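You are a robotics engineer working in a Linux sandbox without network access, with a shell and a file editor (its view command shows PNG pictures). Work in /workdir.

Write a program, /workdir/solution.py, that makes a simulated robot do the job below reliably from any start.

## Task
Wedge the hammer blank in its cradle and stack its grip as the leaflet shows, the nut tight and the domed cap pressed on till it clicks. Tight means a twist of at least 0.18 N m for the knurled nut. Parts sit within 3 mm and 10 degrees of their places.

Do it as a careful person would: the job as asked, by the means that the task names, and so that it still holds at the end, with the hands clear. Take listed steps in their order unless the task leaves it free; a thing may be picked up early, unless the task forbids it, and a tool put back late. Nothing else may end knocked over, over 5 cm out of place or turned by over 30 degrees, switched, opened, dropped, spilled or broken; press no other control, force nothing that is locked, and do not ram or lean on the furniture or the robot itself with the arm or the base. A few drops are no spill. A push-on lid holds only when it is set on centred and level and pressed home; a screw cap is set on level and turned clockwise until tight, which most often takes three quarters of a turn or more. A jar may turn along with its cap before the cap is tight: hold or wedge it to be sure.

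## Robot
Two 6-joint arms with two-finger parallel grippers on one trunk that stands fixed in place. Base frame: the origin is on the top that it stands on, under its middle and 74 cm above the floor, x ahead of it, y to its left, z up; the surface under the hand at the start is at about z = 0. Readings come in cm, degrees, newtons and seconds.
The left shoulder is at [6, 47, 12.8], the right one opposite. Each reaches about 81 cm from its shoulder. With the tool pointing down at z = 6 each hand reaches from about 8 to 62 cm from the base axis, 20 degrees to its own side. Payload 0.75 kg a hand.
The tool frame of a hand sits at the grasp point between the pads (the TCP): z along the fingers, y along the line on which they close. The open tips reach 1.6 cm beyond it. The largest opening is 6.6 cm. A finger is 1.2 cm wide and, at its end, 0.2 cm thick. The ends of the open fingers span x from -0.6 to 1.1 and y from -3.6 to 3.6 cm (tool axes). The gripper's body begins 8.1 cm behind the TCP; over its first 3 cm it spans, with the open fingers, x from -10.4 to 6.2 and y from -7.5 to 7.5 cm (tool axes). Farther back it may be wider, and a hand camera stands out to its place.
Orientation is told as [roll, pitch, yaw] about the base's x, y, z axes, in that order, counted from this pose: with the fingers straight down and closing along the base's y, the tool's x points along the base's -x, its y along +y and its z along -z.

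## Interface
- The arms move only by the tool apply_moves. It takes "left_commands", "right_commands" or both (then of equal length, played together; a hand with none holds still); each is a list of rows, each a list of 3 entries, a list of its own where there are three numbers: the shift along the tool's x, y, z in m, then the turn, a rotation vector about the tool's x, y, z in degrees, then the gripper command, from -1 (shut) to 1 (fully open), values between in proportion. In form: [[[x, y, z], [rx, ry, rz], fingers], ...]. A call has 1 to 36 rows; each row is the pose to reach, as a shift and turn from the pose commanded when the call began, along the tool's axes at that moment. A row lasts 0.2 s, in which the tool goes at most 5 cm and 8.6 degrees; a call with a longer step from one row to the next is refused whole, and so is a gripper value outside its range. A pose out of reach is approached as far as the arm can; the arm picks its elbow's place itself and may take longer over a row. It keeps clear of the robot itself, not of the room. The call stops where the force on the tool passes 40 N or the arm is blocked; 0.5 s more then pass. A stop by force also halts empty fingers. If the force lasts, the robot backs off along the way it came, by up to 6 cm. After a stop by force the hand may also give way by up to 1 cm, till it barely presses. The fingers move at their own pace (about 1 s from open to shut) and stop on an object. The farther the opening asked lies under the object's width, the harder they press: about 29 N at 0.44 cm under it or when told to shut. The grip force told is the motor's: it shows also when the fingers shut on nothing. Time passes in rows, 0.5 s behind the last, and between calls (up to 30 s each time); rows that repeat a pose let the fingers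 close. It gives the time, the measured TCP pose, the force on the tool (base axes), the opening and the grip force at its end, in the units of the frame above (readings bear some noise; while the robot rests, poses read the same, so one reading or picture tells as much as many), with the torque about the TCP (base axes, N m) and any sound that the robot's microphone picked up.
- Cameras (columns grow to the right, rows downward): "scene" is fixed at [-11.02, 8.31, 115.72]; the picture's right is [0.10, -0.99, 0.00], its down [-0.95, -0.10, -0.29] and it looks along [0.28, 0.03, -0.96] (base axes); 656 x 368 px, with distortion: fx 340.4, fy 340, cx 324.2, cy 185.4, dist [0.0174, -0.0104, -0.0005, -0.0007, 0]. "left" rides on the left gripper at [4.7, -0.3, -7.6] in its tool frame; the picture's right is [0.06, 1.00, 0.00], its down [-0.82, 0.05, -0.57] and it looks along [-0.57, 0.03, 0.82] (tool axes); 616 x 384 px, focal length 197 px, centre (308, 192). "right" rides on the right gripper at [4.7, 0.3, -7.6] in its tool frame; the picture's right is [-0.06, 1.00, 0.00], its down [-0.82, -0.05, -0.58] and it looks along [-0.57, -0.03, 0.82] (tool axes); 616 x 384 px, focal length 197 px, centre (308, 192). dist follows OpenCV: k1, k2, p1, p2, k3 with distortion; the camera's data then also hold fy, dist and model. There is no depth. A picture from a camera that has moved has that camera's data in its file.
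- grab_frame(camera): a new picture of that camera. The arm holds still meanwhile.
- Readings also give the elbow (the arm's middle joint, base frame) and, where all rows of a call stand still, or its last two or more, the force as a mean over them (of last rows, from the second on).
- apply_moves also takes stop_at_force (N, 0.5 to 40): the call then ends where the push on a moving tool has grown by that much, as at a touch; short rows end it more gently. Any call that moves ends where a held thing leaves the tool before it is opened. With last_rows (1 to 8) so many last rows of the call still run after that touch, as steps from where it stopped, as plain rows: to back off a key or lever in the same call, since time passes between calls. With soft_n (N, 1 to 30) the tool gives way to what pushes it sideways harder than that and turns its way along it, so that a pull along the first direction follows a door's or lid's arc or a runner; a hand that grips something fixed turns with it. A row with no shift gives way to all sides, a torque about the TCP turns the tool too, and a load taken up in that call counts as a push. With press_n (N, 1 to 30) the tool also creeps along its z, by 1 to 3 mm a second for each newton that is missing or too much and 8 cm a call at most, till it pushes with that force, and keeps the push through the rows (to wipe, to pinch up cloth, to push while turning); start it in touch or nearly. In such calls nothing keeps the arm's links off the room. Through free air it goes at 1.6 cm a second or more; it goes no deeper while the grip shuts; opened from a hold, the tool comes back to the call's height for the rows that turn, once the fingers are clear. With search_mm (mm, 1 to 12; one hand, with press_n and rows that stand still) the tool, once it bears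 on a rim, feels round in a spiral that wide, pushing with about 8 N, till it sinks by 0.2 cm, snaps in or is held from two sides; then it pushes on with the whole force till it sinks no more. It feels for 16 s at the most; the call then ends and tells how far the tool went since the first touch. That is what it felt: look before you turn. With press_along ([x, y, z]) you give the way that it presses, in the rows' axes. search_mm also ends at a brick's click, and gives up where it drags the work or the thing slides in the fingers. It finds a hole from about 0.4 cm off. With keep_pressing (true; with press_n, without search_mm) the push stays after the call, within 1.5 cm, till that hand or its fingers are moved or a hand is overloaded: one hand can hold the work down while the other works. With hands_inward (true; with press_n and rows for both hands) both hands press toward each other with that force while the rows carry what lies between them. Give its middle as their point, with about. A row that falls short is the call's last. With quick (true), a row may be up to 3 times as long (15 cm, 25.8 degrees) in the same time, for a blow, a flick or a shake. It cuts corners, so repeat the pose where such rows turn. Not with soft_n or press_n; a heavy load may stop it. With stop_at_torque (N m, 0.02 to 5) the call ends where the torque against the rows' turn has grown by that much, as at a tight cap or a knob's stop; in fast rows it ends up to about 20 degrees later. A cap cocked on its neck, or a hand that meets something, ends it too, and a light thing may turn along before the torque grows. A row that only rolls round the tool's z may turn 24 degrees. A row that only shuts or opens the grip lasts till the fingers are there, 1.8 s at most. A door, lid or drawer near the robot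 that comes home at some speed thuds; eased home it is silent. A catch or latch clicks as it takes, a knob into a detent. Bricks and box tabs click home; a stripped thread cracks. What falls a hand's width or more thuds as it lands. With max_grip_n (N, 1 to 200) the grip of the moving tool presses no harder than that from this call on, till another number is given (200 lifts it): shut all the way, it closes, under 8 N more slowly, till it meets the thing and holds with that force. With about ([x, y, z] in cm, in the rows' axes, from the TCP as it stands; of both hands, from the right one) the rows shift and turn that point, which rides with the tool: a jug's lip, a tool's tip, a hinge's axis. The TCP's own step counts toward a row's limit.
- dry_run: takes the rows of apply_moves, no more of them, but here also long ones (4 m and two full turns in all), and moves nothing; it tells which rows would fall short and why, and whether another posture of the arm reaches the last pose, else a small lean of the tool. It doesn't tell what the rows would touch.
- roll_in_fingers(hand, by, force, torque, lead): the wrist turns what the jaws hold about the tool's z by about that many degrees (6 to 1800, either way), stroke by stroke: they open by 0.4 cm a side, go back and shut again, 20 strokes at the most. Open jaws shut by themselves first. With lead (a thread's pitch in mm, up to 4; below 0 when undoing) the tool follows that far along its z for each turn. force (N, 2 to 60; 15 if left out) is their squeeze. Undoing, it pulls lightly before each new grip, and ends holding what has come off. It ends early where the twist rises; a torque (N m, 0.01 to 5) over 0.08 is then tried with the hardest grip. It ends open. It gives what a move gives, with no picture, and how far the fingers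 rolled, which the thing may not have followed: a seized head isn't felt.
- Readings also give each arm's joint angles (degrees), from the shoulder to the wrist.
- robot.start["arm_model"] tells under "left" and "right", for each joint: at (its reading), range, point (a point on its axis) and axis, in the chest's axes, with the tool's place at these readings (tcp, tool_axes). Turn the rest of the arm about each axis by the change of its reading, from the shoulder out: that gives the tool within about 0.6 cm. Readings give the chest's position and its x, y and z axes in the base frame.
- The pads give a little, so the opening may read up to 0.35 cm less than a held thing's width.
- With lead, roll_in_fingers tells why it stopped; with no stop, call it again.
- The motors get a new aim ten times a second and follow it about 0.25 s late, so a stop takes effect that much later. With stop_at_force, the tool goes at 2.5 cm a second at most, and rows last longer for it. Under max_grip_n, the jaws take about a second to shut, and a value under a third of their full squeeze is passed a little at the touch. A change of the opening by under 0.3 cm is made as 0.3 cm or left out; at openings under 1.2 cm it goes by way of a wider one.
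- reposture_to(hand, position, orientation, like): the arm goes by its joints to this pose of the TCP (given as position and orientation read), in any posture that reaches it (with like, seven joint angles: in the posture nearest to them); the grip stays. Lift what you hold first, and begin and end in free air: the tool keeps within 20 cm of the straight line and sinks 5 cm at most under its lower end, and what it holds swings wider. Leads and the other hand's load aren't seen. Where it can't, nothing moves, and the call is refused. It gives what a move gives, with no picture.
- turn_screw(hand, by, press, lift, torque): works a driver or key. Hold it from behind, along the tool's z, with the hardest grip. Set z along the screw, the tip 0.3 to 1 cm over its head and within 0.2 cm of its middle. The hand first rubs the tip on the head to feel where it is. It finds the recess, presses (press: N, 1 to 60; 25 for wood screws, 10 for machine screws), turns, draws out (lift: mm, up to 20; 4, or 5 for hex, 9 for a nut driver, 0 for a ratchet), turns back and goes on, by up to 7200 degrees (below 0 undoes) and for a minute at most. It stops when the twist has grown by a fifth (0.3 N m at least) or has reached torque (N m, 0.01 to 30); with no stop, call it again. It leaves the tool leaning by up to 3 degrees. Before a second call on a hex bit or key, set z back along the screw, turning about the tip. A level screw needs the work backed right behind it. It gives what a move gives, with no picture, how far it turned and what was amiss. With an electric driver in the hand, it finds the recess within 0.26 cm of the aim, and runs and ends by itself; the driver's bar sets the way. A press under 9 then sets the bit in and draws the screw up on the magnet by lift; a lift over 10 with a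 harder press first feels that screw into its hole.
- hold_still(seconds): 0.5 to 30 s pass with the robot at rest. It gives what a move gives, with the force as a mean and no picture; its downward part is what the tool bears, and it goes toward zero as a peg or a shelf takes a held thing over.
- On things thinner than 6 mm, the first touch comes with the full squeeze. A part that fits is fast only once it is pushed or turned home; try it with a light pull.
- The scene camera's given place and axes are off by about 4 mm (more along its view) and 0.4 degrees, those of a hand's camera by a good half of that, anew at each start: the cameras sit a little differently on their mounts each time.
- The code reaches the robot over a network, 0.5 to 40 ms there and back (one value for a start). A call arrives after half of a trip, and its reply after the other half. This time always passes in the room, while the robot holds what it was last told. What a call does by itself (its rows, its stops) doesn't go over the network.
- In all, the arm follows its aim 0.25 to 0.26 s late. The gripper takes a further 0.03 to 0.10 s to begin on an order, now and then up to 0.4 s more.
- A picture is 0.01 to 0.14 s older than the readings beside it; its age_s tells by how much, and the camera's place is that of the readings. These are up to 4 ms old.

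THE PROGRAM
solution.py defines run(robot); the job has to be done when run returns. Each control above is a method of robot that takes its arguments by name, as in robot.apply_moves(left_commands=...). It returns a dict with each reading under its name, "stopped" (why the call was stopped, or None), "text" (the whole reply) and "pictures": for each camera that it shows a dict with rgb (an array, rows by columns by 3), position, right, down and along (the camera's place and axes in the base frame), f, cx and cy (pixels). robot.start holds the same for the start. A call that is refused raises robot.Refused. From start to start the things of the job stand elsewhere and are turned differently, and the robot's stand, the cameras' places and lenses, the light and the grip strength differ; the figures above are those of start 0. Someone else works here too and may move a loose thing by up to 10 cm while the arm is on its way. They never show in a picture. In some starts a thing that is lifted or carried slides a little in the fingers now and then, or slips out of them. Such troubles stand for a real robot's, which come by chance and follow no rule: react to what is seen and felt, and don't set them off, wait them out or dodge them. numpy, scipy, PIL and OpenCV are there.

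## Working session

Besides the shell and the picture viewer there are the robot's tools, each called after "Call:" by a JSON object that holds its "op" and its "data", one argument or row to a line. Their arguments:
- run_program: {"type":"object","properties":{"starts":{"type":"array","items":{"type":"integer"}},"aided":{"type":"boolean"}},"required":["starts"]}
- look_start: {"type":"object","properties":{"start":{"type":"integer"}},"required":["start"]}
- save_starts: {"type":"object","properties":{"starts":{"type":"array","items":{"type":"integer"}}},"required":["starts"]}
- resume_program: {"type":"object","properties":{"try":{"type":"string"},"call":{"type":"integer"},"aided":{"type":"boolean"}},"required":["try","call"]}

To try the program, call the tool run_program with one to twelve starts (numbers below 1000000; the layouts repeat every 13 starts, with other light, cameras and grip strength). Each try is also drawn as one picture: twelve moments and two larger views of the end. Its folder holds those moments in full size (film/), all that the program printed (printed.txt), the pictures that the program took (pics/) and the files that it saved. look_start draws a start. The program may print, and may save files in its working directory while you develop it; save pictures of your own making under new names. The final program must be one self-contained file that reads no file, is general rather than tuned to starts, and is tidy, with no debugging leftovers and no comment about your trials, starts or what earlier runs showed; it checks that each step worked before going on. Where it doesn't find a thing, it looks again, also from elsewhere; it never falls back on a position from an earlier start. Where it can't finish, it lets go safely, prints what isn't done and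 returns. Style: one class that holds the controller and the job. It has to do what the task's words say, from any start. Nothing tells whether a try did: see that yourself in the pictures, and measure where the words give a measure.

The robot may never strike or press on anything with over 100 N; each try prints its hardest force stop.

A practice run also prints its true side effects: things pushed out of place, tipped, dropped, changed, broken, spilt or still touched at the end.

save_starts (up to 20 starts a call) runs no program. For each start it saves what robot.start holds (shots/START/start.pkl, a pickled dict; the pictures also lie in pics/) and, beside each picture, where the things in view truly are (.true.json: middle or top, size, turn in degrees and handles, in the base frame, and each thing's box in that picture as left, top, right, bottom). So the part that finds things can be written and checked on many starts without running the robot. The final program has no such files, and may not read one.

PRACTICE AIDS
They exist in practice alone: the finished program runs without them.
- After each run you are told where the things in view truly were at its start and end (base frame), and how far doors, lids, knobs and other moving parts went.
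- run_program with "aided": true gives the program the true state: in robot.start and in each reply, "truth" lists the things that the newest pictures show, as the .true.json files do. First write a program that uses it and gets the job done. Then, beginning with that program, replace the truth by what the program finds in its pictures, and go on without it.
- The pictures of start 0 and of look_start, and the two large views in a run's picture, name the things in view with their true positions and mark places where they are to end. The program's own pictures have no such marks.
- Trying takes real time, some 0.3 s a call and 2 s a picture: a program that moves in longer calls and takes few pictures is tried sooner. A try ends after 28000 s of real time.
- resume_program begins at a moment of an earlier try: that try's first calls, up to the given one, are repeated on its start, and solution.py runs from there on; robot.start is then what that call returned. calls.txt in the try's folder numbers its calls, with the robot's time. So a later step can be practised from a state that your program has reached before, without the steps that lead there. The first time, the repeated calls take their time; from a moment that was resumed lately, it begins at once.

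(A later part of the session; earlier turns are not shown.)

```bash
cd /workdir && cat dev/src/d_finding.py dev/src/e_motion.py dev/src/f_plan.py
```

```text
    # ------------------------------------------------------------ finding things

    def bench_map(self, view):
        """The view laid out on the bench: its tones against the bare bench near by, and where it shows the bench at all."""
        camera, on_tool = self.camera(view), self.camera_on_tool(view.hand)
        inside = apply(inverse(camera).astype(np.float32), np.dstack([MAP_X, MAP_Y, np.zeros_like(MAP_X)]))
        where = project(view.lens.astype(np.float32), inside)
        open_view = np.zeros(view.rgb.shape[:2], np.uint8)
        open_view[2:-2, 2:-2] = 1
        for part in view.fingers:
            outline = cv2.convexHull(project(view.lens, apply(inverse(on_tool), part.corners)).astype(np.int32))
            cv2.fillConvexPoly(open_view, outline, 0)
        reach = np.linalg.norm(inside, axis=2)
        shown = (pixels(cv2.erode(open_view, np.ones((7, 7))), where) > 0) & (inside[..., 2] > 2) & (reach < 2.2 * camera[2, 3])
        tone = pixels(tones(view.rgb), where)
        middle = shown & (MAP_X > -5) & (MAP_X < 32) & (abs(MAP_Y) < 45)
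        if middle.sum() < 500:
            return SimpleNamespace(tone=tone * 0, shown=shown & False, reach=reach, eye=camera[:3, 3])
        usual = np.percentile(tone[middle][:, 0], 35)
        bare = (shown & (abs(tone[..., 0] - usual) < 0.12)).astype(np.float32)
        small = cv2.resize(np.dstack([tone * bare[..., None], bare]), None, fx=0.25, fy=0.25, interpolation=cv2.INTER_AREA)
        small = cv2.GaussianBlur(small, (0, 0), 3.5) + 1e-3 * small.mean((0, 1)) / small[..., 3].mean()
        tone -= cv2.resize(small[..., :3] / small[..., 3:], MAP_SHAPE[::-1])
        return SimpleNamespace(tone=tone, shown=shown, reach=reach, eye=camera[:3, 3])

    def find_cradle(self, view):
        """Find the cradle in a view of an arm that is not calibrated yet."""
        bench = self.bench_map(view)
        wood = np.clip((bench.tone[..., 0] - 0.15) / 0.15, 0, 1) * bench.shown
        bare = (bench.tone[..., 0] < 0.12) * bench.shown
        merit, T = best_rectangle(wood, bare, 13.5, 8.2, (MAP_X < 32) & (abs(MAP_Y) < 25), np.arange(0, 180, 6) * DEG)
        if merit < 0.6:
            return False
        T[:2, 3] += (bench.eye[:2] - T[:2, 3]) * 1.4 / bench.eye[2]
        probe = SimpleNamespace(kind="cradle")
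        known, self.things = self.things, []
        spread = np.diag(doubt(0.5, 0.5, 0.8, 3, 3, 3) ** 2)
        fits = [self.fit(view, probe, inverse(self.camera(view)) @ T @ pose(yaw=yaw) @ pose((0, -0.8, 0)), spread)
                for yaw in (0, np.pi) * 4]
        self.things = known
        found = max((f for f in fits if f), key=lambda f: f.match, default=None)
        if found is None or found.match < 0.5:
            return False
        cradle = self.the("cradle")
        if cradle is None:
            T = self.camera(view) @ found.seen
            cradle = self.add_thing("cradle", pose((*T[:2, 3], 0), yaw=heading(T)), lying(4, 8))
        for _ in range(3):
            expected, slope, spread = self.expectation(view, cradle)
            self.correct(self.covariance @ slope.T @ np.linalg.solve(spread + found.spread, offset(expected, found.seen)))
        gain = self.covariance @ slope.T @ np.linalg.inv(spread + 4 * found.spread)
        self.covariance -= gain @ slope @ self.covariance
        return True

    # ------------------------------------------------------------ clearance

    def arm_balls(self, hand, postures):
        """The tool poses, and balls that cover the arm's links."""
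        T, (crank, elbow, wrist) = forward(hand, postures + self.errors[hand][:6])
        links = [a + (b - a) * share for a, b, shares in ((SHOULDER[hand], crank, (0.4, 0.6, 0.8, 1)),
                                                          (elbow, wrist, np.linspace(0, 1, 7))) for share in shares]
        return self.base_error(hand, self.errors[hand]) @ T, np.stack(links, 1)

    def room(self, hand, postures, opening, load=None, ignore=()):
        """The spare clearance of arm, hand and load at each posture, up to 3 cm; below zero where it must not go."""
        postures = np.atleast_2d(postures)
        T, balls = self.arm_balls(hand, postures)
        finger = FINGER.cloud + [0, opening / 2, 0]
        carried = np.zeros((0, 3)) if load is None else apply(load.pose, SHAPES[load.kind].cloud)
        hand_points = np.r_[BODY.cloud, finger, finger * [1, -1, 1], carried]
        points = np.concatenate([balls, apply(T, hand_points)], 1)
        pad = np.repeat([4.5, 0.5, 0, 0], [balls.shape[1], len(BODY.cloud), 2 * len(finger), len(carried)])
        spare = np.minimum(points[..., 2] + 0.1 - pad, 3)

        far = balls.shape[1]
        x, y, z = np.moveaxis(points, 2, 0)
        post = np.min([np.maximum(np.hypot(x, y) - 5.3, z - 6.3), np.maximum(np.hypot(x, y) - 3.4, z - 10.8),
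                       np.hypot(x + 0.5 + np.clip(z - 10, 0, 40) * 0.32, y) - 2.4], axis=0)
        from_base = np.hypot(x[:, far:] - SHOULDER[hand][0], y[:, far:] - SHOULDER[hand][1])
        own = np.minimum(np.maximum(from_base - 10.8, z[:, far:] - 2.5),
                         np.maximum(from_base - np.where(abs(hand_points[:, 1]) > 4, 9.3, 7), z[:, far:] - 18))
        own = np.minimum(own, np.linalg.norm(points[:, far:, None] - balls[:, None, :2], axis=3).min(2) - 4)
        spare = np.minimum(spare, np.min([post, 59.5 - abs(y), np.maximum(43 - x, np.minimum(z - 11, 54 - x))], axis=0) - pad)
        spare[:, far:] = np.minimum(spare[:, far:], own - pad[far:])
        spare = spare.min(1)

        other = HANDS[hand == "left"]
        U, others = self.arm_balls(other, self.joints(other)[None])
        others = np.r_[others[0], apply(U[0], [(0, 0, -2), (0, 0, -14), (-6, 0, -10), (0, 4, -8), (0, -4, -8)])]
        spare = np.minimum(spare, (np.linalg.norm(points[:, ::3, None] - others, axis=3).min(2) - pad[::3]).min(1) - 8)

        for thing in self.things:
            if thing.holder is not None or thing is load or any(thing is skipped for skipped in ignore):
                continue
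            model, to_thing = SHAPES[thing.kind], inverse(thing.pose)
            margin = 1.0 if thing.kind in CARDS else 0.05 if thing.built else 0.2
            inside = apply(to_thing, points)
            near = (abs(inside - model.middle) - model.size / 2).max(2) - pad < 3 + margin
            if near.any():
                gap = np.full(near.shape, 9.0)
                gap[near] = depth_in(model.solids, inside[near])
                spare = np.minimum(spare, (gap - pad).min(1) - margin)
                if thing.kind == "blank":
                    tang = (apply(thing.pose, model.cloud) - T[:, None, :3, 3]) @ T[:, :3, :3]
                    spare = np.minimum(spare, depth_in(BODY.solids, tang).min(1) - 0.5)
                    tang[..., 1] = abs(tang[..., 1]) - opening / 2
                    spare = np.minimum(spare, depth_in(FINGER.solids, tang).min(1) - margin)
        return np.where(((postures < LOWEST) | (postures > HIGHEST)).any(1), -5, spare)

    def held(self, hand):
        return next((thing for thing in self.things if thing.holder == hand), None)

    def stages(self, hand, start, end, stride):
        """Postures from one to another, so close that no part of the hand goes farther than the stride between two."""
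        T = forward(hand, np.linspace(start, end, 9))[0]
        way = np.linalg.norm(np.diff(apply(T, [(0, 0, 5), (-8, 0, -9), (0, 7, -9), (0, -7, -9)]), axis=0), axis=2).max() * 8
        return np.linspace(start, end, int(way / stride) + 2)

    def route(self, hand, goal):
        """Postures to pass on a clear way to the goal, or None. Only near its ends may the way be tight."""
        start, load = self.joints(hand), self.held(hand)
        opening = max(self.opening(hand), self.jaws[hand])
        tight = self.room(hand, np.array([start, goal]), opening, load)

        def clear(a, b):
            way = self.stages(hand, a, b, 1.5)
            places = forward(hand, np.r_[[start, goal], way])[0][:, :3, 3]
            needed = np.min([tight[k] + 0.2 * np.linalg.norm(places[2:] - places[k], axis=1) for k in (0, 1)], axis=0)
            return (self.room(hand, way, opening, load) >= np.minimum(needed - 0.15, 1.5)).all()

        def ways_off(posture):
            T = self.tool(hand, posture)
            home = (SHOULDER[hand] - T[:3, 3]) * [1, 1, 0]
            home /= np.linalg.norm(home)
            shifts = [np.array([0, 0, up]) + back for back in (0, -6 * T[:3, 2], 7 * home, 14 * home) for up in (0, 4, 9, 15, 21)]
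            options = [posture] + [self.posture(hand, shifted(T, shift)) for shift in shifts[1:]]
            return [option for option, spare in zip(options, self.room(hand, np.array(options), opening, load))
                    if option is posture or spare > 1]

        if clear(start, goal):
            return [goal]
        nodes = [start, goal] + ways_off(start)[1:] + ways_off(goal)[1:] + [self.posture(hand, HOME[hand])]
        for _ in range(3):
            way = shortest_way(np.array(nodes) * [50, 45, 35, 15, 20, 8], lambda i, k: clear(nodes[i], nodes[k]))
            if way:
                return [nodes[k] for k in way[1:]]
            extra = np.array(nodes)[self.random.integers(len(nodes), size=60)] + self.random.normal(0, 12 * DEG, (60, 6))
            nodes += list(extra[self.room(hand, extra, opening, load) > 1.5][:12])
        return None

    # ------------------------------------------------------------ moving

    def setup_motion(self):
        self.jaws = {hand: OPEN for hand in HANDS}
        self.command, self.lead = {}, {}
        self.awkward = []
        for hand in HANDS:
            self.guess_command(hand)

    def guess_command(self, hand, direction=0):
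        """Work out the pose that the arm aims at from where it rests, when that is not known from its rows."""
        self.command[hand] = forward(hand, self.joints(hand) + SAG + direction * PLAY)[0]
        self.lead[hand] = np.array([SAG - PLAY, SAG + PLAY])

    def send(self, hand, aims, **options):
        """Play commanded poses as rows; True unless something stopped them."""
        for first in range(0, len(aims), 36):
            steps = [offset(self.command[hand], T) for T in aims[first:first + 36]]
            rows = [[(step[:3] / 100).tolist(), (step[3:] / DEG).tolist(), 2 * self.jaws[hand] / OPEN - 1] for step in steps]
            self.reply = self.robot.apply_moves(**{hand + "_commands": rows}, **options)
            self.command[hand] = aims[first:first + 36][-1]
            if self.reply["stopped"]:
                self.command[hand] = self.read_pose(hand)
                self.lead[hand] = np.array([SAG - PLAY, SAG + PLAY])
                return False
        return True

    def drive(self, hand, postures, free=True, **options):
        """Lead the arm through postures, aiming ahead of each joint by as much as friction holds it back.

        In free air, what a joint misses at the end teaches how far to aim ahead next time.
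        """
        start, lead = self.joints(hand), self.lead[hand]
        centre, half = lead.mean(0), (lead[1] - lead[0]) / 2
        direction, mark, aims = np.zeros(6), start, []
        for posture in postures:
            moves = abs(posture - mark) > 0.012 * DEG
            direction, mark = np.where(moves, np.sign(posture - mark), direction), np.where(moves, posture, mark)
            aims.append(posture + centre + direction * half)
        aims += [aims[-1], postures[-1] + centre]
        if not self.send(hand, list(forward(hand, np.array(aims))[0]), **options):
            return False
        if free:
            missed = (postures[-1] - self.joints(hand)) * abs(direction)
            if abs(postures[-1] - start).max() > 3 * DEG:
                lead += missed
            else:
                stuck = abs(self.joints(hand) - start) < 0.3 * abs(postures[-1] - start)
                lead += (np.array([[-1], [1]]) == direction) * (missed + stuck * direction * 0.15 * PLAY)
            half = np.clip((lead[1] - lead[0]) / 2, 0.4 * PLAY, 2 * PLAY)
            self.lead[hand] = lead.mean(0) + np.array([-half, half])
        return True

    def travel(self, hand, T):
        """Bring the tool to a pose by a clear way."""
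        goal = self.posture(hand, T)
        way = self.route(hand, goal)
        if way is None:
            raise Setback(f"the {hand} arm has no clear way")
        load, postures = self.held(hand), []
        pace = 0.6 if load is not None and load.kind == "blank" else 1
        for start, end in zip([self.joints(hand)] + way, way):
            fine = forward(hand, np.linspace(start, end, 9))[0]
            steps = np.array([offset(A, B) for A, B in zip(fine, fine[1:])])
            rows = 8 / pace * max(np.linalg.norm(steps[:, :3], axis=1).max() / 3.3, np.linalg.norm(steps[:, 3:], axis=1).max() / (6 * DEG))
            postures += list(start + np.outer(eased(rows), end - start))
        if not self.drive(hand, postures):
            raise Setback(f"the {hand} arm was stopped on its way ({self.reply['stopped']})")
        if np.linalg.norm(self.tool(hand)[:3, 3] - T[:3, 3]) > 2.5:
            self.guess_command(hand)
            raise Setback(f"the {hand} arm fell short of its aim")

    def slide(self, hand, T, stride=1.0, free=True, **options):
        """Bring the tool to a pose along a straight line, by at most the stride in a row."""
        start = self.tool(hand)
        step = offset(start, T)
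        rows = max(np.linalg.norm(step[:3]) / stride, np.linalg.norm(step[3:]) / (4 * DEG))
        return self.drive(hand, [self.posture(hand, between(start, T, share)) for share in eased(rows)], free, **options)

    def settle(self, hand, T, tolerance, point=(0, 0, 1), tries=8):
        """Correct the tool's pose in free air till a point that rides with it is within a tolerance ahead, sideways and up."""
        along = about_z(heading(T))
        for attempt in range(tries + 1):
            now = self.tool(hand)
            miss = (apply(T, point) - apply(now, point)) @ along
            self.note("settle", miss, np.linalg.norm(offset(now, T)[3:]) / DEG, (self.posture(hand, T) - self.joints(hand)) / DEG)
            if (abs(miss) < tolerance).all() and np.linalg.norm(offset(now, T)[3:]) < 0.8 * DEG:
                return True
            if attempt < tries:
                self.slide(hand, T)
        return False

    def set_jaws(self, hand, opening):
        self.jaws[hand] = min(opening, OPEN)
        self.send(hand, [self.command[hand]] * 2)

    # ------------------------------------------------------------ choosing hand and grasp

    def berths(self, thing):
        """Poses in which the thing's trip may end, and how far above them it has to come down from."""
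        cradle, blank = self.the("cradle"), self.the("blank")
        if thing.kind == "blank":
            base, rise = cradle.pose @ pose((0, 0, FLOOR_Z)), 4.0
        elif thing.kind == "wedge":
            base, rise = cradle.pose @ pose((0, NOTCH_Y, FLOOR_Z + 0.4)), 3.2
        else:
            height = max(self.seat_height(), STUD_Z - 6)
            base, rise = blank.pose @ pose((0, 0, height)), STUD_Z + 1.5 - height
        return same_poses(thing.kind, base), rise

    def seat_height(self):
        """The height of the stack's top on the blank."""
        return SHOULDER_Z + sum(SHAPES[thing.kind].size[2] for thing in self.things if thing.built and thing.kind in GRIP + ("nut",))

    def strain(self, hand, T, rise, opening, ignore=()):
        """How awkward it is to come down to a tool pose and leave again; infinite where it cannot be done."""
        postures = np.array([self.posture(hand, raised(T, height)) for height in np.linspace(0, rise, 4)])
        slack = np.minimum(postures - LOWEST, HIGHEST - postures).min(0)
        if slack.min() < 0 or abs(np.diff(postures, axis=0)).max() > 30 * DEG:
            return np.inf
        if any(hand == banned and abs(posture - postures[0]).max() < 8 * DEG for banned, posture in self.awkward):
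            return np.inf
        spare = self.room(hand, postures, opening, ignore=ignore)
        if spare.min() < 0 or spare[-1] < 0.4:
            return np.inf
        return (np.clip(1 - slack / (20 * DEG), 0, 1) ** 2).sum() + np.clip(1 - spare.min() / 0.3, 0, 1) * 0.3 + (3 - spare[-1]) * 0.15

    def ways_to_take(self, thing, T):
        """Hands and grasps that can take the thing from a pose, with their strain."""
        ways = []
        for hand, turned, grasp in product(HANDS, same_poses(thing.kind, T), grasps(thing.kind, T, True)):
            strain = self.strain(hand, turned @ grasp.pose, grasp.rise, grasp.opening, [thing])
            if np.isfinite(strain):
                ways.append(SimpleNamespace(hand=hand, grasp=grasp, start=turned, strain=strain + grasp.strain))
        return sorted(ways, key=lambda way: way.strain)

    def ways_to_fit(self, thing):
        """Hands and grasps that can bring the thing to its berth, with their strain."""
        ways, (berths, rise) = [], self.berths(thing)
        for hand, berth in product(HANDS, berths):
            for grasp in grasps(thing.kind, berth):
                strain = self.strain(hand, berth @ grasp.pose, rise, grasp.width + RELEASE, [thing])
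                if np.isfinite(strain):
                    ways.append(SimpleNamespace(hand=hand, grasp=grasp, berth=berth, strain=strain + grasp.strain))
        return sorted(ways, key=lambda way: way.strain)

    def free_spots(self, thing):
        """Places on the bench where the thing can be set down with room for the fingers, nearest the cradle first."""
        spots = np.array(list(product(np.arange(4, 29, 3.0), np.arange(-33, 34, 3.0), [0.5])))
        room = np.hypot(spots[:, 0], spots[:, 1]) - 8
        for other in self.things:
            if other is not thing and other.holder is None:
                room = np.minimum(room, depth_in(SHAPES[other.kind].solids, apply(inverse(other.pose), spots)))
        spots = spots[room > SHAPES[thing.kind].size[0] / 2 + 2.5]
        return spots[np.argsort(np.linalg.norm(spots - self.the("cradle").pose[:3, 3], axis=1))] * [1, 1, 0]

    def plan_trip(self, thing):
        """The next trip of a thing: to its berth if one grasp suits both ends, else to a spot from which one does."""
        fits, trips = self.ways_to_fit(thing), []
        for way in fits[:60]:
            for turned in same_poses(thing.kind, thing.pose):
                if (turned @ way.grasp.pose)[2, 2] < -0.3:
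                    strain = self.strain(way.hand, turned @ way.grasp.pose, way.grasp.rise, way.grasp.opening, [thing])
                    turn = np.linalg.norm(offset(turned, way.berth)[3:])
                    trips.append(SimpleNamespace(hand=way.hand, grasp=way.grasp, start=turned, end=way.berth, last=True,
                                                 strain=way.strain + strain + 0.1 * turn))
        best = min(trips, key=lambda trip: trip.strain, default=None)
        if best is not None and best.strain < 3:
            return best
        trips = [best] if best is not None and np.isfinite(best.strain) else []
        takes, spots = self.ways_to_take(thing, thing.pose), self.free_spots(thing)
        for way, spot, turn in product(fits[:4], spots[::2][:40], (0, -30, 30)):
            rest = pose(spot, yaw=heading(way.berth) + turn * DEG)
            second = way.strain + self.strain(way.hand, rest @ way.grasp.pose, way.grasp.rise, way.grasp.opening, [thing])
            if second > min([trip.strain - 1.2 for trip in trips] + [99]):
                continue
            for take, end in product(takes[:8], same_poses(thing.kind, rest)[::6 if thing.kind in ROUND else 1]):
                if (end @ take.grasp.pose)[2, 2] < -0.3:
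                    first = take.strain + self.strain(take.hand, end @ take.grasp.pose, 4, take.grasp.width + RELEASE, [thing])
                    trips.append(SimpleNamespace(hand=take.hand, grasp=take.grasp, start=take.start, end=end, last=False,
                                                 strain=1.2 + second + 0.3 * first))
        best = min(trips, key=lambda trip: trip.strain, default=None)
        if best is None or not np.isfinite(best.strain):
            raise Setback(f"no grasp brings the {thing.kind} to its place")
        return best
```

```bash
cd /workdir && cat dev/src/g_handle.py dev/src/h_job.py; for f in dev/devbase.py dev/mk.sh dev/build.sh dev/harness.py dev/e4.py dev/e5.py dev/pics.py dev/offline.py dev/logs.py dev/viz.py dev/jt.py; do echo "#### $f"; cat $f; done
```

```text
    # ------------------------------------------------------------ taking and setting down

    def check(self, hand, *wanted):
        """Take a picture and correct the filter by what it shows near by; True if the wanted things are as expected."""
        view = self.look(hand)
        found = all([self.observe(view, thing) for thing in wanted])
        eye = self.camera(view)[:3, 3]
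        for thing in self.things:
            if (thing.kind == "cradle" or thing.holder is None and not thing.built and np.linalg.norm(thing.pose[:3, 3] - eye) < 25) \
                    and not any(thing is other for other in wanted):
                self.observe(view, thing, 0.6)
        return found

    def take(self, thing, trip):
        hand, grasp = trip.hand, trip.grasp
        self.make_way(hand)
        self.put(thing, trip.start, lying(0.3, 5))
        self.jaws[hand] = grasp.opening
        self.travel(hand, raised(thing.pose @ grasp.pose, grasp.rise))
        for height in (1.4, 0):
            if not self.check(hand, thing):
                raise Setback(f"the {thing.kind} is not where it was")
            self.slide(hand, raised(thing.pose @ grasp.pose, height))
            self.settle(hand, raised(thing.pose @ grasp.pose, height), (0.15, 0.15, 0.3 if height else 0.06), tries=2)
        self.set_jaws(hand, 0)
        if abs(self.opening(hand) - grasp.width + 0.1) > 0.35:
            raise Setback(f"the fingers did not close on the {thing.kind}")
        inside = inverse(self.tool(hand)) @ thing.pose
        pinched = apply(inside @ grasp.pose, (0, 0, 1.1))
        self.put(thing, shifted(inside, (0, -pinched[1], 0)), doubt(0.2, 0.1, 0.15, 2, 3, 3), hand)
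        self.slide(hand, raised(self.tool(hand), grasp.rise if thing.kind != "blank" else 4))
        if not self.check(hand, thing):
            raise Setback(f"the {thing.kind} is not in the fingers")

    def make_way(self, hand):
        """Send the other arm home."""
        other = HANDS[hand == "left"]
        if np.linalg.norm(self.tool(other)[:3, 3] - HOME[other][:3, 3]) > 3:
            self.travel(other, HOME[other])

    def carrying(self, thing, T):
        """The tool pose that gives a held thing a pose."""
        return T @ inverse(thing.pose)

    def let_go(self, thing, spread):
        hand = thing.holder
        self.put(thing, self.where(thing), spread)
        self.set_jaws(hand, self.opening(hand) + 0.15 + RELEASE)

    def set_down(self, thing, T):
        hand = thing.holder
        self.travel(hand, self.carrying(thing, raised(T, 3)))
        self.check(hand, thing)
        self.slide(hand, self.carrying(thing, raised(T, 0.5)))
        self.slide(hand, self.carrying(thing, raised(T, -0.05)), 0.3, False)
        self.let_go(thing, lying(0.3, 4))
        self.put(thing, pose((*thing.pose[:2, 3], 0), yaw=heading(thing.pose)), lying(0.3, 4))
        self.slide(hand, raised(self.tool(hand), 3.5))

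    # ------------------------------------------------------------ the steps

    def fit_blank(self, blank, berth):
        hand, cradle = blank.holder, self.the("cradle")
        inside = inverse(cradle.pose) @ berth

        def tool_at(height):
            return self.carrying(blank, raised(cradle.pose @ inside, height))

        self.travel(hand, tool_at(4))
        for height in (2.8, 2.8):
            self.loosen(blank, doubt(0.1, 0.1, 0.05, 0.5, 0.5, 0.5))
            self.loosen(cradle, lying(0.05, 0.1))
            if not self.check(hand, blank, cradle):
                raise Setback("the blank or the cradle is not as expected")
            self.settle(hand, tool_at(height), (0.04, 0.04, 0.15), blank.pose[:3, 3])
        self.slide(hand, tool_at(-0.2), 0.4, False)
        self.note("blank", (inverse(cradle.pose) @ self.where(blank))[:3, 3])
        self.check(hand, blank, cradle)
        self.let_go(blank, doubt(0.1, 0.1, 0.1, 1, 1, 1))
        blank.built = True
        self.check(hand, blank, cradle)
        self.slide(hand, raised(self.tool(hand), 6.5))
        self.check(hand, blank, cradle)
        self.note("blank", offset(cradle.pose @ inside, blank.pose))

    def fit_wedge(self, wedge, berth):
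        hand, cradle = wedge.holder, self.the("cradle")
        inside = inverse(cradle.pose) @ berth

        def tool_at(height):
            return self.carrying(wedge, raised(cradle.pose @ inside, height))

        self.travel(hand, tool_at(3.2))
        for height in (2.6, 2.6):
            self.loosen(wedge, doubt(0.05, 0.05, 0.05, 0.5, 0.5, 0.5))
            self.loosen(cradle, lying(0.05, 0.1))
            if not self.check(hand, wedge, cradle):
                raise Setback("the wedge or the cradle is not as expected")
            self.settle(hand, tool_at(height), (0.04, 0.04, 0.15), wedge.pose[:3, 3])
        for height in (1.5, 0.8, 0.4, 0, -0.4, -0.8, -1.2):
            self.slide(hand, tool_at(height), 0.4, False)
            self.note("wedge", height, (inverse(cradle.pose) @ self.where(wedge))[:3, 3], self.reply[hand + "_wrist_force"], self.reply["text"][:100])
            self.look(hand)
        self.slide(hand, self.tool(hand), free=False)
        self.let_go(wedge, doubt(0.1, 0.1, 0.1, 1, 1, 1))
        wedge.built = True
        self.slide(hand, self.tool(hand) @ pose((0, 0, -4)))
        self.check(hand, wedge, cradle)
        self.note("wedge", offset(cradle.pose @ inside, wedge.pose))

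    def fit_ring(self, ring, berth):
        hand, blank = ring.holder, self.the("blank")
        turn = heading(inverse(blank.pose) @ berth)

        def tool_at(height, ahead=0.0):
            return self.carrying(ring, blank.pose @ pose(yaw=turn) @ pose((ahead, 0, height)))

        self.travel(hand, tool_at(STUD_Z + 1.2, 2.2))
        self.loosen(ring, doubt(0.05, 0.03, 0.05, 0.5, 1, 1))
        self.loosen(blank, doubt(0.1, 0.1, 0.05, 0.2, 0.2, 0.3))
        if not self.check(hand, ring, blank):
            raise Setback("the ring or the blank is not as expected")
        self.slide(hand, tool_at(STUD_Z + 0.6))
        ok = self.settle(hand, tool_at(STUD_Z + 0.35), (0.08, 0.02, 0.15), ring.pose[:3, 3])
        self.note("ring", ok, (inverse(blank.pose) @ self.where(ring))[:3, 3])
        self.look(hand)
        low = max(self.seat_height(), STUD_Z - 6)
        for height in (STUD_Z - 0.7, max(low, STUD_Z - 3.5), low):
            self.slide(hand, tool_at(height), 0.4, False)
            self.note("ring", height, (inverse(blank.pose) @ self.where(ring))[:3, 3], self.reply[hand + "_wrist_force"])
            self.look(hand)
        self.let_go(ring, doubt(0.05, 0.05, 0.1, 1, 1, 3))
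        self.put(ring, blank.pose @ pose((0, 0, self.seat_height()), yaw=turn), doubt(0.05, 0.05, 0.1, 1, 1, 3))
        ring.built = True
        self.slide(hand, raised(self.tool(hand), STUD_Z + 1 - low), 1.5)
        self.note("seated", self.check(hand, ring))

    def bring(self, kind):
        thing = next(thing for thing in self.things if thing.kind == kind and not thing.built)
        while True:
            trip = self.plan_trip(thing)
            self.note("trip", kind, trip.hand, trip.last, trip.strain)
            self.take(thing, trip)
            if trip.last:
                break
            self.set_down(thing, trip.end)
        getattr(self, "fit_ring" if kind in GRIP else "fit_" + kind)(thing, trip.end)

    def note(self, *what):
        pass
#### dev/devbase.py

import pickle, base64, zlib, copy
np.set_printoptions(precision=2,suppress=True,linewidth=200)
NAME={'forged hammer blank':'blank','oak wedge':'wedge','brass guard':'guard','horn spacer':'horn','fiber spacer':'fiber','leather washer':'leather','bone ring':'bone','steel pommel':'pommel','knurled nut':'nut','domed cap':'cap','leaflet':'leaflet','grip chart':'chart'}
def truth_pose(t):
    k=NAME[t['name']]; c=np.array(t['centre'],float); y=t['yaw']*DEG
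    if k in CARDS: return pose((c[0],c[1],0),yaw=y+np.pi/2)@pose((-9.65,0,0))
    return pose((c[0],c[1],0),yaw=y)
class DevBase(HammerJob):
    base_call=0
    def ncall(s): return len(s.robot.log)-1+s.base_call
    def note(s,*w):
        with open('notes.txt','a') as f: print(s.ncall(),'%.0fs'%s.reply['time'],*[('%.2f'%x if isinstance(x,float) else x) for x in w],file=f)
    def note_fit(s,v,t,f):
        s.note('  fit',t.kind,*(('none',) if f is None else (float(f.match),f.count,'%.0f'%f.surprise,f.moved[:3],f.moved[3:]/DEG)))
    def state(s):
        return dict(errors=copy.deepcopy(s.errors),things=[(t.kind,t.pose.copy(),t.holder,t.built) for t in s.things],command=dict(s.command),lead=copy.deepcopy(s.lead),mount=s.mount)
    def checkpoint(s,name):
        d={k:v for k,v in s.__dict__.items() if k not in('robot','reply','views')}; d['base_call']=s.ncall()
        pickle.dump(d,open(f'cp_{name}_{s.ncall()}.pkl','wb')); s.note('CHECKPOINT',name)
    def restore(s,blob): s.__dict__.update(pickle.loads(zlib.decompress(base64.b64decode(blob))))
    def __init__(s,robot):
        if CHECKPOINT: s.robot=robot; s.reply=robot.start; s.restore(CHECKPOINT)
        else: super().__init__(robot)
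    def truths(s):
        T={}
        for n,kw,o,ex in s.robot.log:
            for t in o.get('truth') or []: T[(t['name'],tuple(np.round(t['centre'])))]=t
        return list(T.values())
    def aided_survey(s):
        for h in ('right','left'):
            T=s.tool(h); up=raised(T,max(0,29-T[2,3]))
            if s.posture(h,up)[2]>LOWEST[2]: s.slide(h,up,2.5)
            s.travel(h,HOME[h]); s.look(h)
        for h in ('right','left'):
            k=SIDE[h]; s.make_way(h); V=[]
            for x,y,z,yaw,t in ((17,14,27,-90,0),(22,14,29,0,0),(14,12,24,-135,0),(8,20,25,-90,-10),(18,27,28,-80,-15)):
                s.travel(h,aim((x,y*k,z),yaw*k,t)); v=s.look(h); V.append(v)
                if len(V)==1: s.note('cradle',s.find_cradle(v))
                else: s.observe(v,s.the('cradle'))
        for t in s.truths():
            if t['name'] in NAME: s.add_thing(NAME[t['name']],truth_pose(t),lying(.3,3))
        s.note('things',len(s.things))
#### dev/mk.sh
# usage: sh dev/mk.sh experiment.py [checkpoint.pkl]
cd /workdir; sh dev/build.sh
( cat dev/main.py; python -c "
import sys,zlib,base64
print('\nCHECKPOINT=%r'%(base64.b64encode(zlib.compress(open(sys.argv[1],'rb').read())).decode() if len(sys.argv)>1 else None))" $2; cat dev/devbase.py $1 dev/harness.py ) > solution.py
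python -c "import solution" && echo built
#### dev/build.sh
cd /workdir; cat dev/src/*.py > dev/main.py
#### dev/harness.py


# ---- development harness (not part of the final program) ----
import pickle as _pk, traceback as _tb, time as _tm
class _Rec:
    def __init__(s, robot):
        s._r = robot; s.start = robot.start; s.Refused = robot.Refused; s.log = [('start', {}, s._pack(robot.start), {})]; s.job = None
    def _pack(s, o):
        d = dict(o)
        d['pictures'] = {c: dict(p, rgb=cv2.imencode('.png', p['rgb'])[1]) for c, p in o.get('pictures', {}).items()}
        return d
    def __getattr__(s, name):
        def call(**kw):
            extra = s.job.state() if s.job is not None and hasattr(s.job, 'state') else {}
            try:
                o = getattr(s._r, name)(**kw)
            except s.Refused as e:
                s.log.append((name, kw, {'refused': str(e)}, extra)); print('REFUSED', name, e); raise
            s.log.append((name, kw, s._pack(o), extra))
            return o
        return call
def run(robot):
    rec = _Rec(robot); t = _tm.time()
    try:
        rec.job = Dev(rec); rec.job.main()
    except Exception:
        print(_tb.format_exc())
    finally:
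        print('calls', len(rec.log) - 1, 'real', round(_tm.time() - t), 'cpu', round(_tm.process_time()))
        _pk.dump(rec.log, open('log.pkl', 'wb'))
#### dev/e4.py
class Dev(DevBase):
    def main(s):
        if not CHECKPOINT: s.aided_survey()
        done=sum(t.built for t in s.things)
        for k in (('blank',)+SMALL_PARTS)[done:4]:
            s.checkpoint(k); s.bring(k)
#### dev/e5.py
import time
class Dev(DevBase):
    def show(s,tag,h,ref):
        s.note(tag,(s.joints(h)-ref)/DEG,s.reply[h+'_elbow'],s.reply[h+'_position'])
    def main(s):
        h='left'; T=aim((17.8,8,21),-90,12)
        s.travel(h,T); s.slide(h,raised(T,1.5)); s.slide(h,T)
        ref=s.joints(h); c=backward(h,s.command[h])
        for k in range(3): s.send(h,[s.command[h]]); s.show('same',h,ref)
        for k in range(2): s.reply=s.robot.hold_still(seconds=.5); s.show('hold',h,ref)
        for j in (0,3,4):
            for a in (.15,.3,.4,.5,.6,.7,.8,.6,.4,.2,.1,0,-.1,-.2,-.3,-.4,0):
                s.send(h,[forward(h,c+np.eye(6)[j]*a*DEG)[0]]); s.show('j%d %.2f'%(j,a),h,ref)
        for rep in range(2):
            s.send(h,list(forward(h,np.array([c-1*DEG,c-1*DEG,c-.5*DEG,c,c+.3*DEG]))[0])); s.show('run',h,ref)
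            for k in range(5):
                time.sleep(.1); v=s.look(h); s.note('  cam',(v.joints-ref)/DEG)
            for k in range(2): s.send(h,[s.command[h]]); s.show('same',h,ref)
#### dev/pics.py
# usage: pics.py run cols scale crop(x0,x1,y0,y1|all) calls...   overlays the job's belief right after the picture
import sys;sys.path.insert(0,'/workdir/dev')
from viz import *
run,cols,sc,crop=sys.argv[1],int(sys.argv[2]),float(sys.argv[3]),sys.argv[4]
L=load(run); out=[]
import os,re
base=int(os.environ.get('BASE',0))
want=[]
for a in sys.argv[5:]:
    if '-' in a: p,q=map(int,a.split('-')); want+=[i for i in range(p,q+1) if i-base<len(L) and L[i-base][0]=='grab_frame']
    else: want.append(int(a))
for c in want:
    i=c-base; n,kw,o,ex=L[i]; h=kw['camera']; rd=next(L[k][2] for k in range(i,-1,-1) if 'left_position' in L[k][2])
    ex=L[min(i+1,len(L)-1)][3]
    j=HammerJob.__new__(HammerJob); j.reply=rd; j.errors=ex['errors']; j.mount=ex['mount']; j.covariance=np.zeros((36,36)); j.last_look={h:np.zeros(6)}
    j.things=[SimpleNamespace(kind=k,pose=T,holder=hd,built=b) for k,T,hd,b in ex['things']] if not os.environ.get('RAW') else []
    class R:
        @staticmethod
        def grab_frame(camera): return unpack(o)
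    j.robot=R; im=overlay(j,HammerJob.look(j,h),sc)
    if crop!='all': x0,x1,y0,y1=[int(float(v)*sc) for v in crop.split(',')]; im=im[y0:y1,x0:x1].copy()
    cv2.putText(im,str(c),(3,16),0,.6,(0,255,0),2); out.append(im)
mont(out,'/workdir/tmp/a.png',cols,1)
#### dev/offline.py
import sys;sys.path.insert(0,'/workdir/dev')
from viz import *
import pickle,json,glob,time
PX={0:((70,86),(281,87),(303,106),(401,130),(234,176)),1:((132,81),(342,78),(380,116),(480,109),(283,183)),2:((82,103),(293,95),(340,114),(439,128),(267,181)),3:((112,71),(328,73),(383,130),(473,90),(287,176)),4:((78,93),(288,89),(333,91),(428,65),(268,170)),5:((120,62),(330,97),(354,107),(448,139),(288,178)),6:((112,100),(320,122),(348,88),(445,110),(291,177)),7:((122,68),(333,85),(393,97),(487,63),(291,173)),8:((105,101),(315,106),(347,129),(447,126),(264,201)),9:((70,64),(283,66),(303,69),(404,64),(236,177)),10:((103,124),(313,122),(332,118),(432,123),(288,175)),11:((72,83),(284,62),(302,76),(403,65),(256,177)),12:((124,71),(336,73),(363,100),(460,120),(283,172))}
def truth_pose(t):
    k=NAME[t['name']]; c=np.array(t['centre'],float); y=t['yaw']*DEG
    if k in CARDS: return pose((c[0],c[1],0),yaw=y+np.pi/2)@pose((-9.65,0,0))
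    return pose((c[0],c[1],0),yaw=y)
def layout(s,cls=HammerJob):
    class R: start=pickle.load(open(f'/workdir/shots/{s}/start.pkl','rb'))
    j=cls(R); P=[55-np.array(p[::-1])/5 for p in PX[s%13]]
    for k,a,b in (('leaflet',P[0],P[1]),('chart',P[2],P[3])):
        d=a-b; j.add_thing(k,pose((*(a+b)/2,0),yaw=np.arctan2(d[1],d[0])-np.pi/2),lying(.1,1))
    j.add_thing('cradle',pose((P[4][0]-1.2,P[4][1],0),yaw=-np.pi/2),lying(.1,1))
    T={}
    for f in glob.glob(f'/workdir/shots/{s}/pics/*.true.json'):
        for t in json.load(open(f))['things']: T[(t['name'],tuple(t['centre']))]=t
    for t in T.values():
        if NAME.get(t['name']) not in (None,)+CARDS: j.add_thing(NAME[t['name']],truth_pose(t),lying(.1,1))
    return j
def setpose(j,h,T):
    j.reply=dict(j.reply); j.reply[h+'_position']=T[:3,3]; j.reply[h+'_orientation']=Rotation.from_matrix(T[:3,:3]@about_y(np.pi).T).as_euler('xyz',degrees=True)
def tilt(g): z=g.pose[:3,2]; x=g.pose[:3,0]; return round(np.degrees(np.arctan2(-x[2],-z[2])))
#### dev/logs.py
import pickle,cv2,glob,numpy as np
def load(run):
    L=pickle.load(open(f'/workdir/runs/{run}/log.pkl','rb'))
    return L
def unpack(o):
    o=dict(o); o['pictures']={c:dict(p,rgb=cv2.imdecode(p['rgb'],1)) for c,p in o.get('pictures',{}).items()}; return o
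def shots(run):
    out=[];last=None
    for i,(n,kw,o,ex) in enumerate(load(run)):
        if 'left_position' in o: last=o
        if n=='grab_frame':
            c=kw['camera']; out.append(dict(i=i,cam=c,pic=unpack(o)['pictures'][c],rd=last,truth=o.get('truth'),ex=ex))
    return out
#### dev/viz.py
import sys; sys.path.insert(0,'/workdir/dev')
from main import *
from logs import *
from mont import mont
np.set_printoptions(precision=2,suppress=True,linewidth=200)
NAME={'forged hammer blank':'blank','oak wedge':'wedge','brass guard':'guard','horn spacer':'horn','fiber spacer':'fiber','leather washer':'leather','bone ring':'bone','steel pommel':'pommel','knurled nut':'nut','domed cap':'cap','leaflet':'leaflet','grip chart':'chart'}
def overlay(job,view,sc=2,fing=False,gamma=.7):
    im=cv2.resize((255*(view.rgb[:,:,::-1]/255.)**gamma).astype(np.uint8),None,fx=sc,fy=sc,interpolation=cv2.INTER_CUBIC)
    for t in job.things:
        if t.holder not in (None,view.hand): continue
        seen=job.seen_pose(view,t); P,_=job.visible_edges(view,t,seen)
        for u in (project(view.lens,apply(seen,P))+.5)*sc-.5: cv2.circle(im,(int(round(u[0])),int(round(u[1]))),1 if sc>2.5 else 0,(0,255,255),-1)
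    if fing:
        for p in view.fingers:
            o=cv2.convexHull((project(view.lens,apply(inverse(job.camera_on_tool(view.hand)),p.corners))*sc).astype(np.int32)); cv2.polylines(im,[o],True,(0,0,255),1)
    return im[::-1,::-1].copy()
class Replay:
    def __init__(s,run): s.start=unpack(load(run)[0][2]); s.shots=shots(run)
    def grab_frame(s,camera): return {'pictures':{camera:s.now['pic']}}
    def view(s,job,d):
        s.now=d; job.reply=d['rd']; return job.look(d['cam'])
#### dev/jt.py
import sys;sys.path.insert(0,'/workdir/dev')
from viz import *
def rd(o,h): return pose(o[h+'_position'],Rotation.from_euler('xyz',o[h+'_orientation'],degrees=True).as_matrix()@about_y(np.pi))
def trace(run):
    L=load(run); last=L[0][2]
    for i,(n,kw,o,ex) in enumerate(L):
        if n=='apply_moves' and 'time' in o:
            h='left' if 'left_commands' in kw else 'right'
            A=np.array([backward(h,ex['command'][h]@nudge(np.r_[np.array(r[0])*100,np.array(r[1])*DEG])) for r in kw[h+'_commands']])
            yield dict(i=i,h=h,c0=backward(h,ex['command'][h])/DEG,A=A/DEG,q0=backward(h,rd(last,h))/DEG,q1=backward(h,rd(o,h))/DEG,o=o,ex=ex,t0=last['time'],t1=o['time'])
        if 'left_position' in o: last=o
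if __name__=='__main__':
    for d in trace(sys.argv[1]):
        if int(sys.argv[2])<=d['i']<=int(sys.argv[3]): print(d['i'],len(d['A']),'push',d['A'][-2]-d['q0'],'moved',d['q1']-d['q0'],'lag@push',d['A'][-2]-d['q1'],'lagend',d['A'][-1]-d['q1'])
```

View /workdir/start0/pics/000_scene.png

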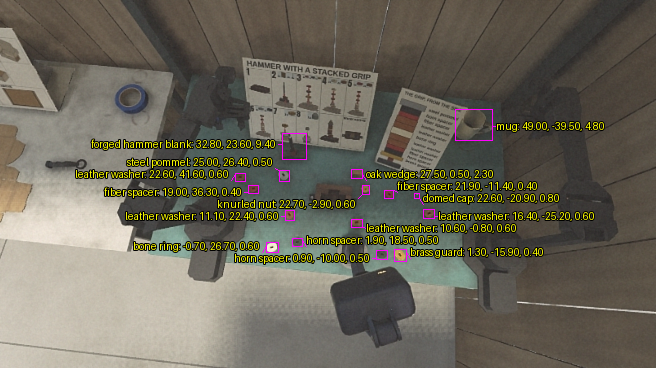

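```bash
cd /workdir && cat runs/008_start0/notes.txt | sed -n 1,140p | cut -c1-170 | tail -95; ls tmp pics; cat runs/008_start0/calls.txt | sed -n 36,62p | cut -c1-150
```

```text
55 91s   fit cradle 0.85 195 1 [ 0.03 -0.02  0.04] [ 0.   -0.02 -0.04]
57 92s   fit blank 0.44 274 8 [-0.32 -0.25  0.19] [ 0.96  0.92 -0.43]
57 92s   fit cradle 0.84 193 0 [ 0.01  0.   -0.01] [-0.02 -0.   -0.03]
59 95s   fit blank 0.42 193 6 [-0.02  0.1   0.02] [ 0.06 -0.11 -0.04]
59 95s   fit cradle 0.81 175 1 [ 0.02 -0.03 -0.  ] [-0.02 -0.02 -0.07]
59 95s blank [ 0.32  0.09  1.84  0.03 -0.02  0.  ]
59 95s CHECKPOINT wedge
59 95s trip wedge left False 1.83
61 102s   fit wedge 0.93 56 1 [ 0.21  0.04 -0.05] [ 0.    0.   -0.37]
61 102s   fit cradle 0.66 200 1 [-0.04  0.01 -0.04] [0.01 0.04 0.05]
61 102s   fit fiber none
61 102s   fit leather 0.91 53 1 [0.22 0.05 0.03] [-0.02 -0.01 -0.98]
61 102s   fit nut none
62 104s settle [ 0.06 -0.    0.18] 0.37 [ 0.04 -0.63  0.78 -0.04 -0.49  0.15]
63 104s   fit wedge 0.83 72 1 [-0.02 -0.   -0.01] [ 0.   -0.07 -0.03]
63 104s   fit cradle 0.73 195 1 [-0.01 -0.01 -0.02] [0.01 0.04 0.07]
63 104s   fit fiber none
63 104s   fit leather 0.89 62 0 [0.   0.08 0.06] [-0.04 -0.02 -0.23]
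63 104s   fit nut none
63 104s   fit chart 0.96 42 3 [ 0.32 -0.34  0.03] [-0.06 -0.03  0.  ]
64 106s settle [0.05 0.17 0.01] 0.20 [-0.14 -0.18  0.34 -0.06 -0.03  0.01]
65 107s settle [0.01 0.09 0.04] 0.12 [-0.07 -0.25  0.37 -0.04 -0.22 -0.02]
68 110s   fit wedge 0.83 43 0 [ 0.07  0.03 -0.07] [ 0.05 -0.21 -0.18]
68 110s   fit cradle 0.70 203 4 [-0.05 -0.02  0.02] [-0.05  0.02  0.04]
68 110s   fit fiber none
68 110s   fit leather 0.93 70 2 [-0.04  0.06  0.09] [-0.01  0.01  0.43]
68 110s   fit nut none
70 116s   fit wedge 0.92 42 0 [-0.    0.   -0.01] [0.02 0.09 0.02]
70 116s   fit cradle 0.98 20 1 [-0.03 -0.05 -0.07] [-0.05  0.01  0.  ]
70 116s   fit horn 0.92 62 1 [ 0.13 -0.03  0.07] [-0.04 -0.01  0.2 ]
70 116s   fit leather 0.84 87 2 [ 0.26 -0.15  0.15] [ 0.02  0.05 -1.33]
70 116s   fit bone 0.67 72 1 [ 0.16 -0.08  0.06] [-0.02  0.02  0.88]
70 116s   fit leather 0.89 31 1 [0.09 0.   0.13] [-0.01 -0.    0.53]
70 116s   fit fiber 0.86 95 2 [ 0.16 -0.15  0.2 ] [ 0.03  0.03 -0.05]
70 116s   fit pommel none
74 123s trip wedge left True 0.63
76 128s   fit wedge 0.96 54 0 [-0.04 -0.09  0.02] [0.   0.   0.15]
76 128s   fit cradle 0.81 233 1 [ 0.01  0.05 -0.  ] [ 0.05 -0.03 -0.03]
76 128s   fit horn none
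76 128s   fit leather 0.92 22 0 [-0.01  0.02 -0.  ] [ 0.01 -0.01  0.22]
76 128s   fit bone 0.72 21 0 [-0.    0.04  0.06] [-0.02  0.02 -0.29]
76 128s   fit leather 0.88 67 1 [-0.01  0.02  0.08] [-0.03  0.01  0.19]
76 128s   fit fiber 0.86 38 1 [ 0.07 -0.05  0.14] [ 0.02  0.02 -0.03]
76 128s   fit pommel 0.83 38 1 [ 0.06 -0.05  0.1 ] [ 0.    0.02 -0.65]
77 130s settle [-0.03  0.09  0.23] 0.86 [-0.05 -0.89  0.15 -0.04 -0.23 -0.37]
78 132s settle [ 0.07 -0.06 -0.22] 0.73 [-0.01  0.78 -0.06 -0.11  0.11  0.29]
79 132s   fit wedge 0.94 64 1 [-0.01 -0.03 -0.02] [ 0.03 -0.01 -0.02]
79 132s   fit cradle 0.82 219 1 [ 0.   -0.01 -0.03] [ 0.1  -0.03 -0.03]
79 132s   fit horn none
79 132s   fit leather none
79 132s   fit bone none
79 132s   fit leather 0.84 89 1 [-0.03 -0.    0.1 ] [-0.02 -0.01 -0.03]
79 132s   fit fiber 0.89 21 0 [ 0.03 -0.02  0.03] [ 0.   -0.    0.07]
79 132s   fit pommel 0.81 49 2 [ 0.05 -0.06  0.07] [ 0.03  0.02 -0.15]
80 134s settle [0.01 0.04 0.  ] 0.13 [-0.07  0.14 -0.13  0.    0.07 -0.14]
83 137s   fit wedge 0.91 54 0 [-0.06  0.03  0.08] [-0.57  0.33 -0.1 ]
83 137s   fit cradle 0.76 257 1 [0.03 0.04 0.01] [ 0.    0.01 -0.02]
83 137s   fit horn none
83 137s   fit leather none
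83 137s   fit leather 0.86 66 2 [-0.03  0.03  0.1 ] [-0.01  0.01  0.09]
83 137s   fit fiber none
83 137s   fit pommel 0.79 16 1 [-0.02  0.01  0.01] [0.01 0.   0.14]
85 141s   fit wedge 0.96 55 0 [ 0.02 -0.01  0.02] [ 0.26 -0.33  0.08]
85 141s   fit cradle 0.83 164 1 [ 0.01 -0.03 -0.01] [0.01 0.03 0.1 ]
85 141s   fit leather 0.88 71 1 [-0.03  0.05  0.1 ] [-0.01 -0.02  0.02]
85 141s   fit leather 0.88 72 0 [0.02 0.05 0.03] [ 0.01 -0.   -0.1 ]
85 141s   fit nut none
85 141s settle [-0.23  0.2  -0.48] 1.01 [-0.22  0.23  0.24  0.52 -1.32  0.09]
86 143s settle [-0.33  0.13 -0.42] 0.26 [ 0.21  0.69 -0.33  0.13 -0.42  0.16]
87 144s settle [-0.28 -0.16 -0.42] 0.53 [ 0.36  0.44  0.14  0.15 -0.29  0.02]
88 145s settle [-0.27 -0.25 -0.39] 0.75 [ 0.34  0.58 -0.11  0.33  0.17 -0.08]
89 147s settle [-0.24 -0.31 -0.38] 0.47 [ 0.36  0.28  0.34  0.27 -0.16  0.21]
90 148s settle [-0.23 -0.34 -0.36] 0.64 [ 0.33  0.3   0.26  0.37 -0.01  0.05]
91 150s settle [-0.27 -0.36 -0.35] 0.71 [0.31 0.34 0.13 0.53 0.12 0.06]
92 151s settle [-0.26 -0.36 -0.27] 0.77 [ 0.32  0.19  0.22  0.46  0.05 -0.21]
93 152s settle [-0.28 -0.33 -0.24] 0.65 [ 0.28  0.19  0.11  0.55  0.11 -0.03]
94 152s   fit wedge 0.96 57 3 [-0.02 -0.05  0.15] [0.37 0.22 0.11]
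94 152s   fit cradle 0.80 170 0 [ 0.01 -0.02 -0.03] [ 0.03 -0.    0.03]
94 152s   fit leather 0.88 71 0 [-0.02  0.04  0.07] [-0.   -0.01  0.11]
94 152s   fit leather 0.86 73 1 [0.03 0.09 0.06] [ 0.    0.01 -0.03]
94 152s   fit nut none
94 152s settle [-0.32 -0.31 -0.33] 0.40 [0.49 0.38 0.11 0.25 0.11 0.45]
95 153s settle [-0.29 -0.27 -0.15] 0.32 [0.4  0.08 0.15 0.3  0.04 0.17]
96 155s settle [-0.28 -0.25 -0.14] 0.49 [ 0.33  0.04  0.16  0.37 -0.03 -0.08]
97 156s settle [-0.21 -0.25  0.08] 0.31 [ 0.28 -0.12  0.01  0.32  0.34 -0.01]
98 157s settle [-0.16 -0.2   0.08] 0.22 [ 0.26 -0.11  0.03  0.17  0.29  0.01]
99 158s settle [-0.08  0.01  0.05] 0.33 [ 0.06  0.23 -0.46  0.08  0.43 -0.32]
100 159s settle [-0.02  0.07  0.09] 0.41 [ 0.   -0.26  0.18 -0.08 -0.33  0.01]
101 160s settle [0.01 0.1  0.07] 0.18 [ 0.    0.06 -0.21 -0.15  0.12  0.05]
102 162s settle [0.05 0.1  0.11] 0.37 [-0.05 -0.24  0.16 -0.18 -0.27 -0.04]
103 164s wedge 1.50 [-0.08  2.14  2.69] [-6.6, 1.6, 22.0] time: 163.5
left_position: [20.55, 7.64, 7.54]
left_orientation: [-3.7, 30.7, -0.9]
left_wrist_force
105 166s wedge 0.80 [-0.09  2.19  2.12] [-7.9, 5.0, 20.7] time: 165.5
pics:

tmp:
a.png
all.png
b.png
ba.pkl
c.png
cal.pkl
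cards.py
d.png
fit0.pkl
m.py
mask.pkl
o1
o2
s0.png
s1.png
s10.png
s11.png
s12.png
s2.png
s3.png
s4.png
s5.png
s6.png
s7.png
s8.png
s9.png
t1.py
t10.py
t11.py
t12.py
t13.py
t14.py
t2.py
t3.py
t4.py
t5.py
t6.py
t7.py
t8.py
t9.py
36 67.5 s apply_moves
37 67.5 s grab_frame
38 72.6 s apply_moves
39 72.6 s grab_frame
40 74.4 s apply_moves
41 75.6 s apply_moves
42 76.7 s apply_moves
43 77.9 s apply_moves
44 79.0 s apply_moves
45 80.2 s apply_moves
46 81.3 s apply_moves
47 82.5 s apply_moves
48 82.5 s grab_frame
49 83.7 s apply_moves
50 84.8 s apply_moves
51 86.0 s apply_moves
52 87.1 s apply_moves
53 88.3 s apply_moves
54 91.2 s apply_moves
55 91.3 s grab_frame
56 92.5 s apply_moves
57 92.5 s grab_frame
58 95.3 s apply_moves
59 95.3 s grab_frame
60 102.0 s apply_moves
61 102.0 s grab_frame
62 104.0 s apply_moves
```

```bash
cd /workdir && RAW=1 python dev/pics.py 008_start0 2 1.5 all 39 48 && echo ok
```

```text
ok
```

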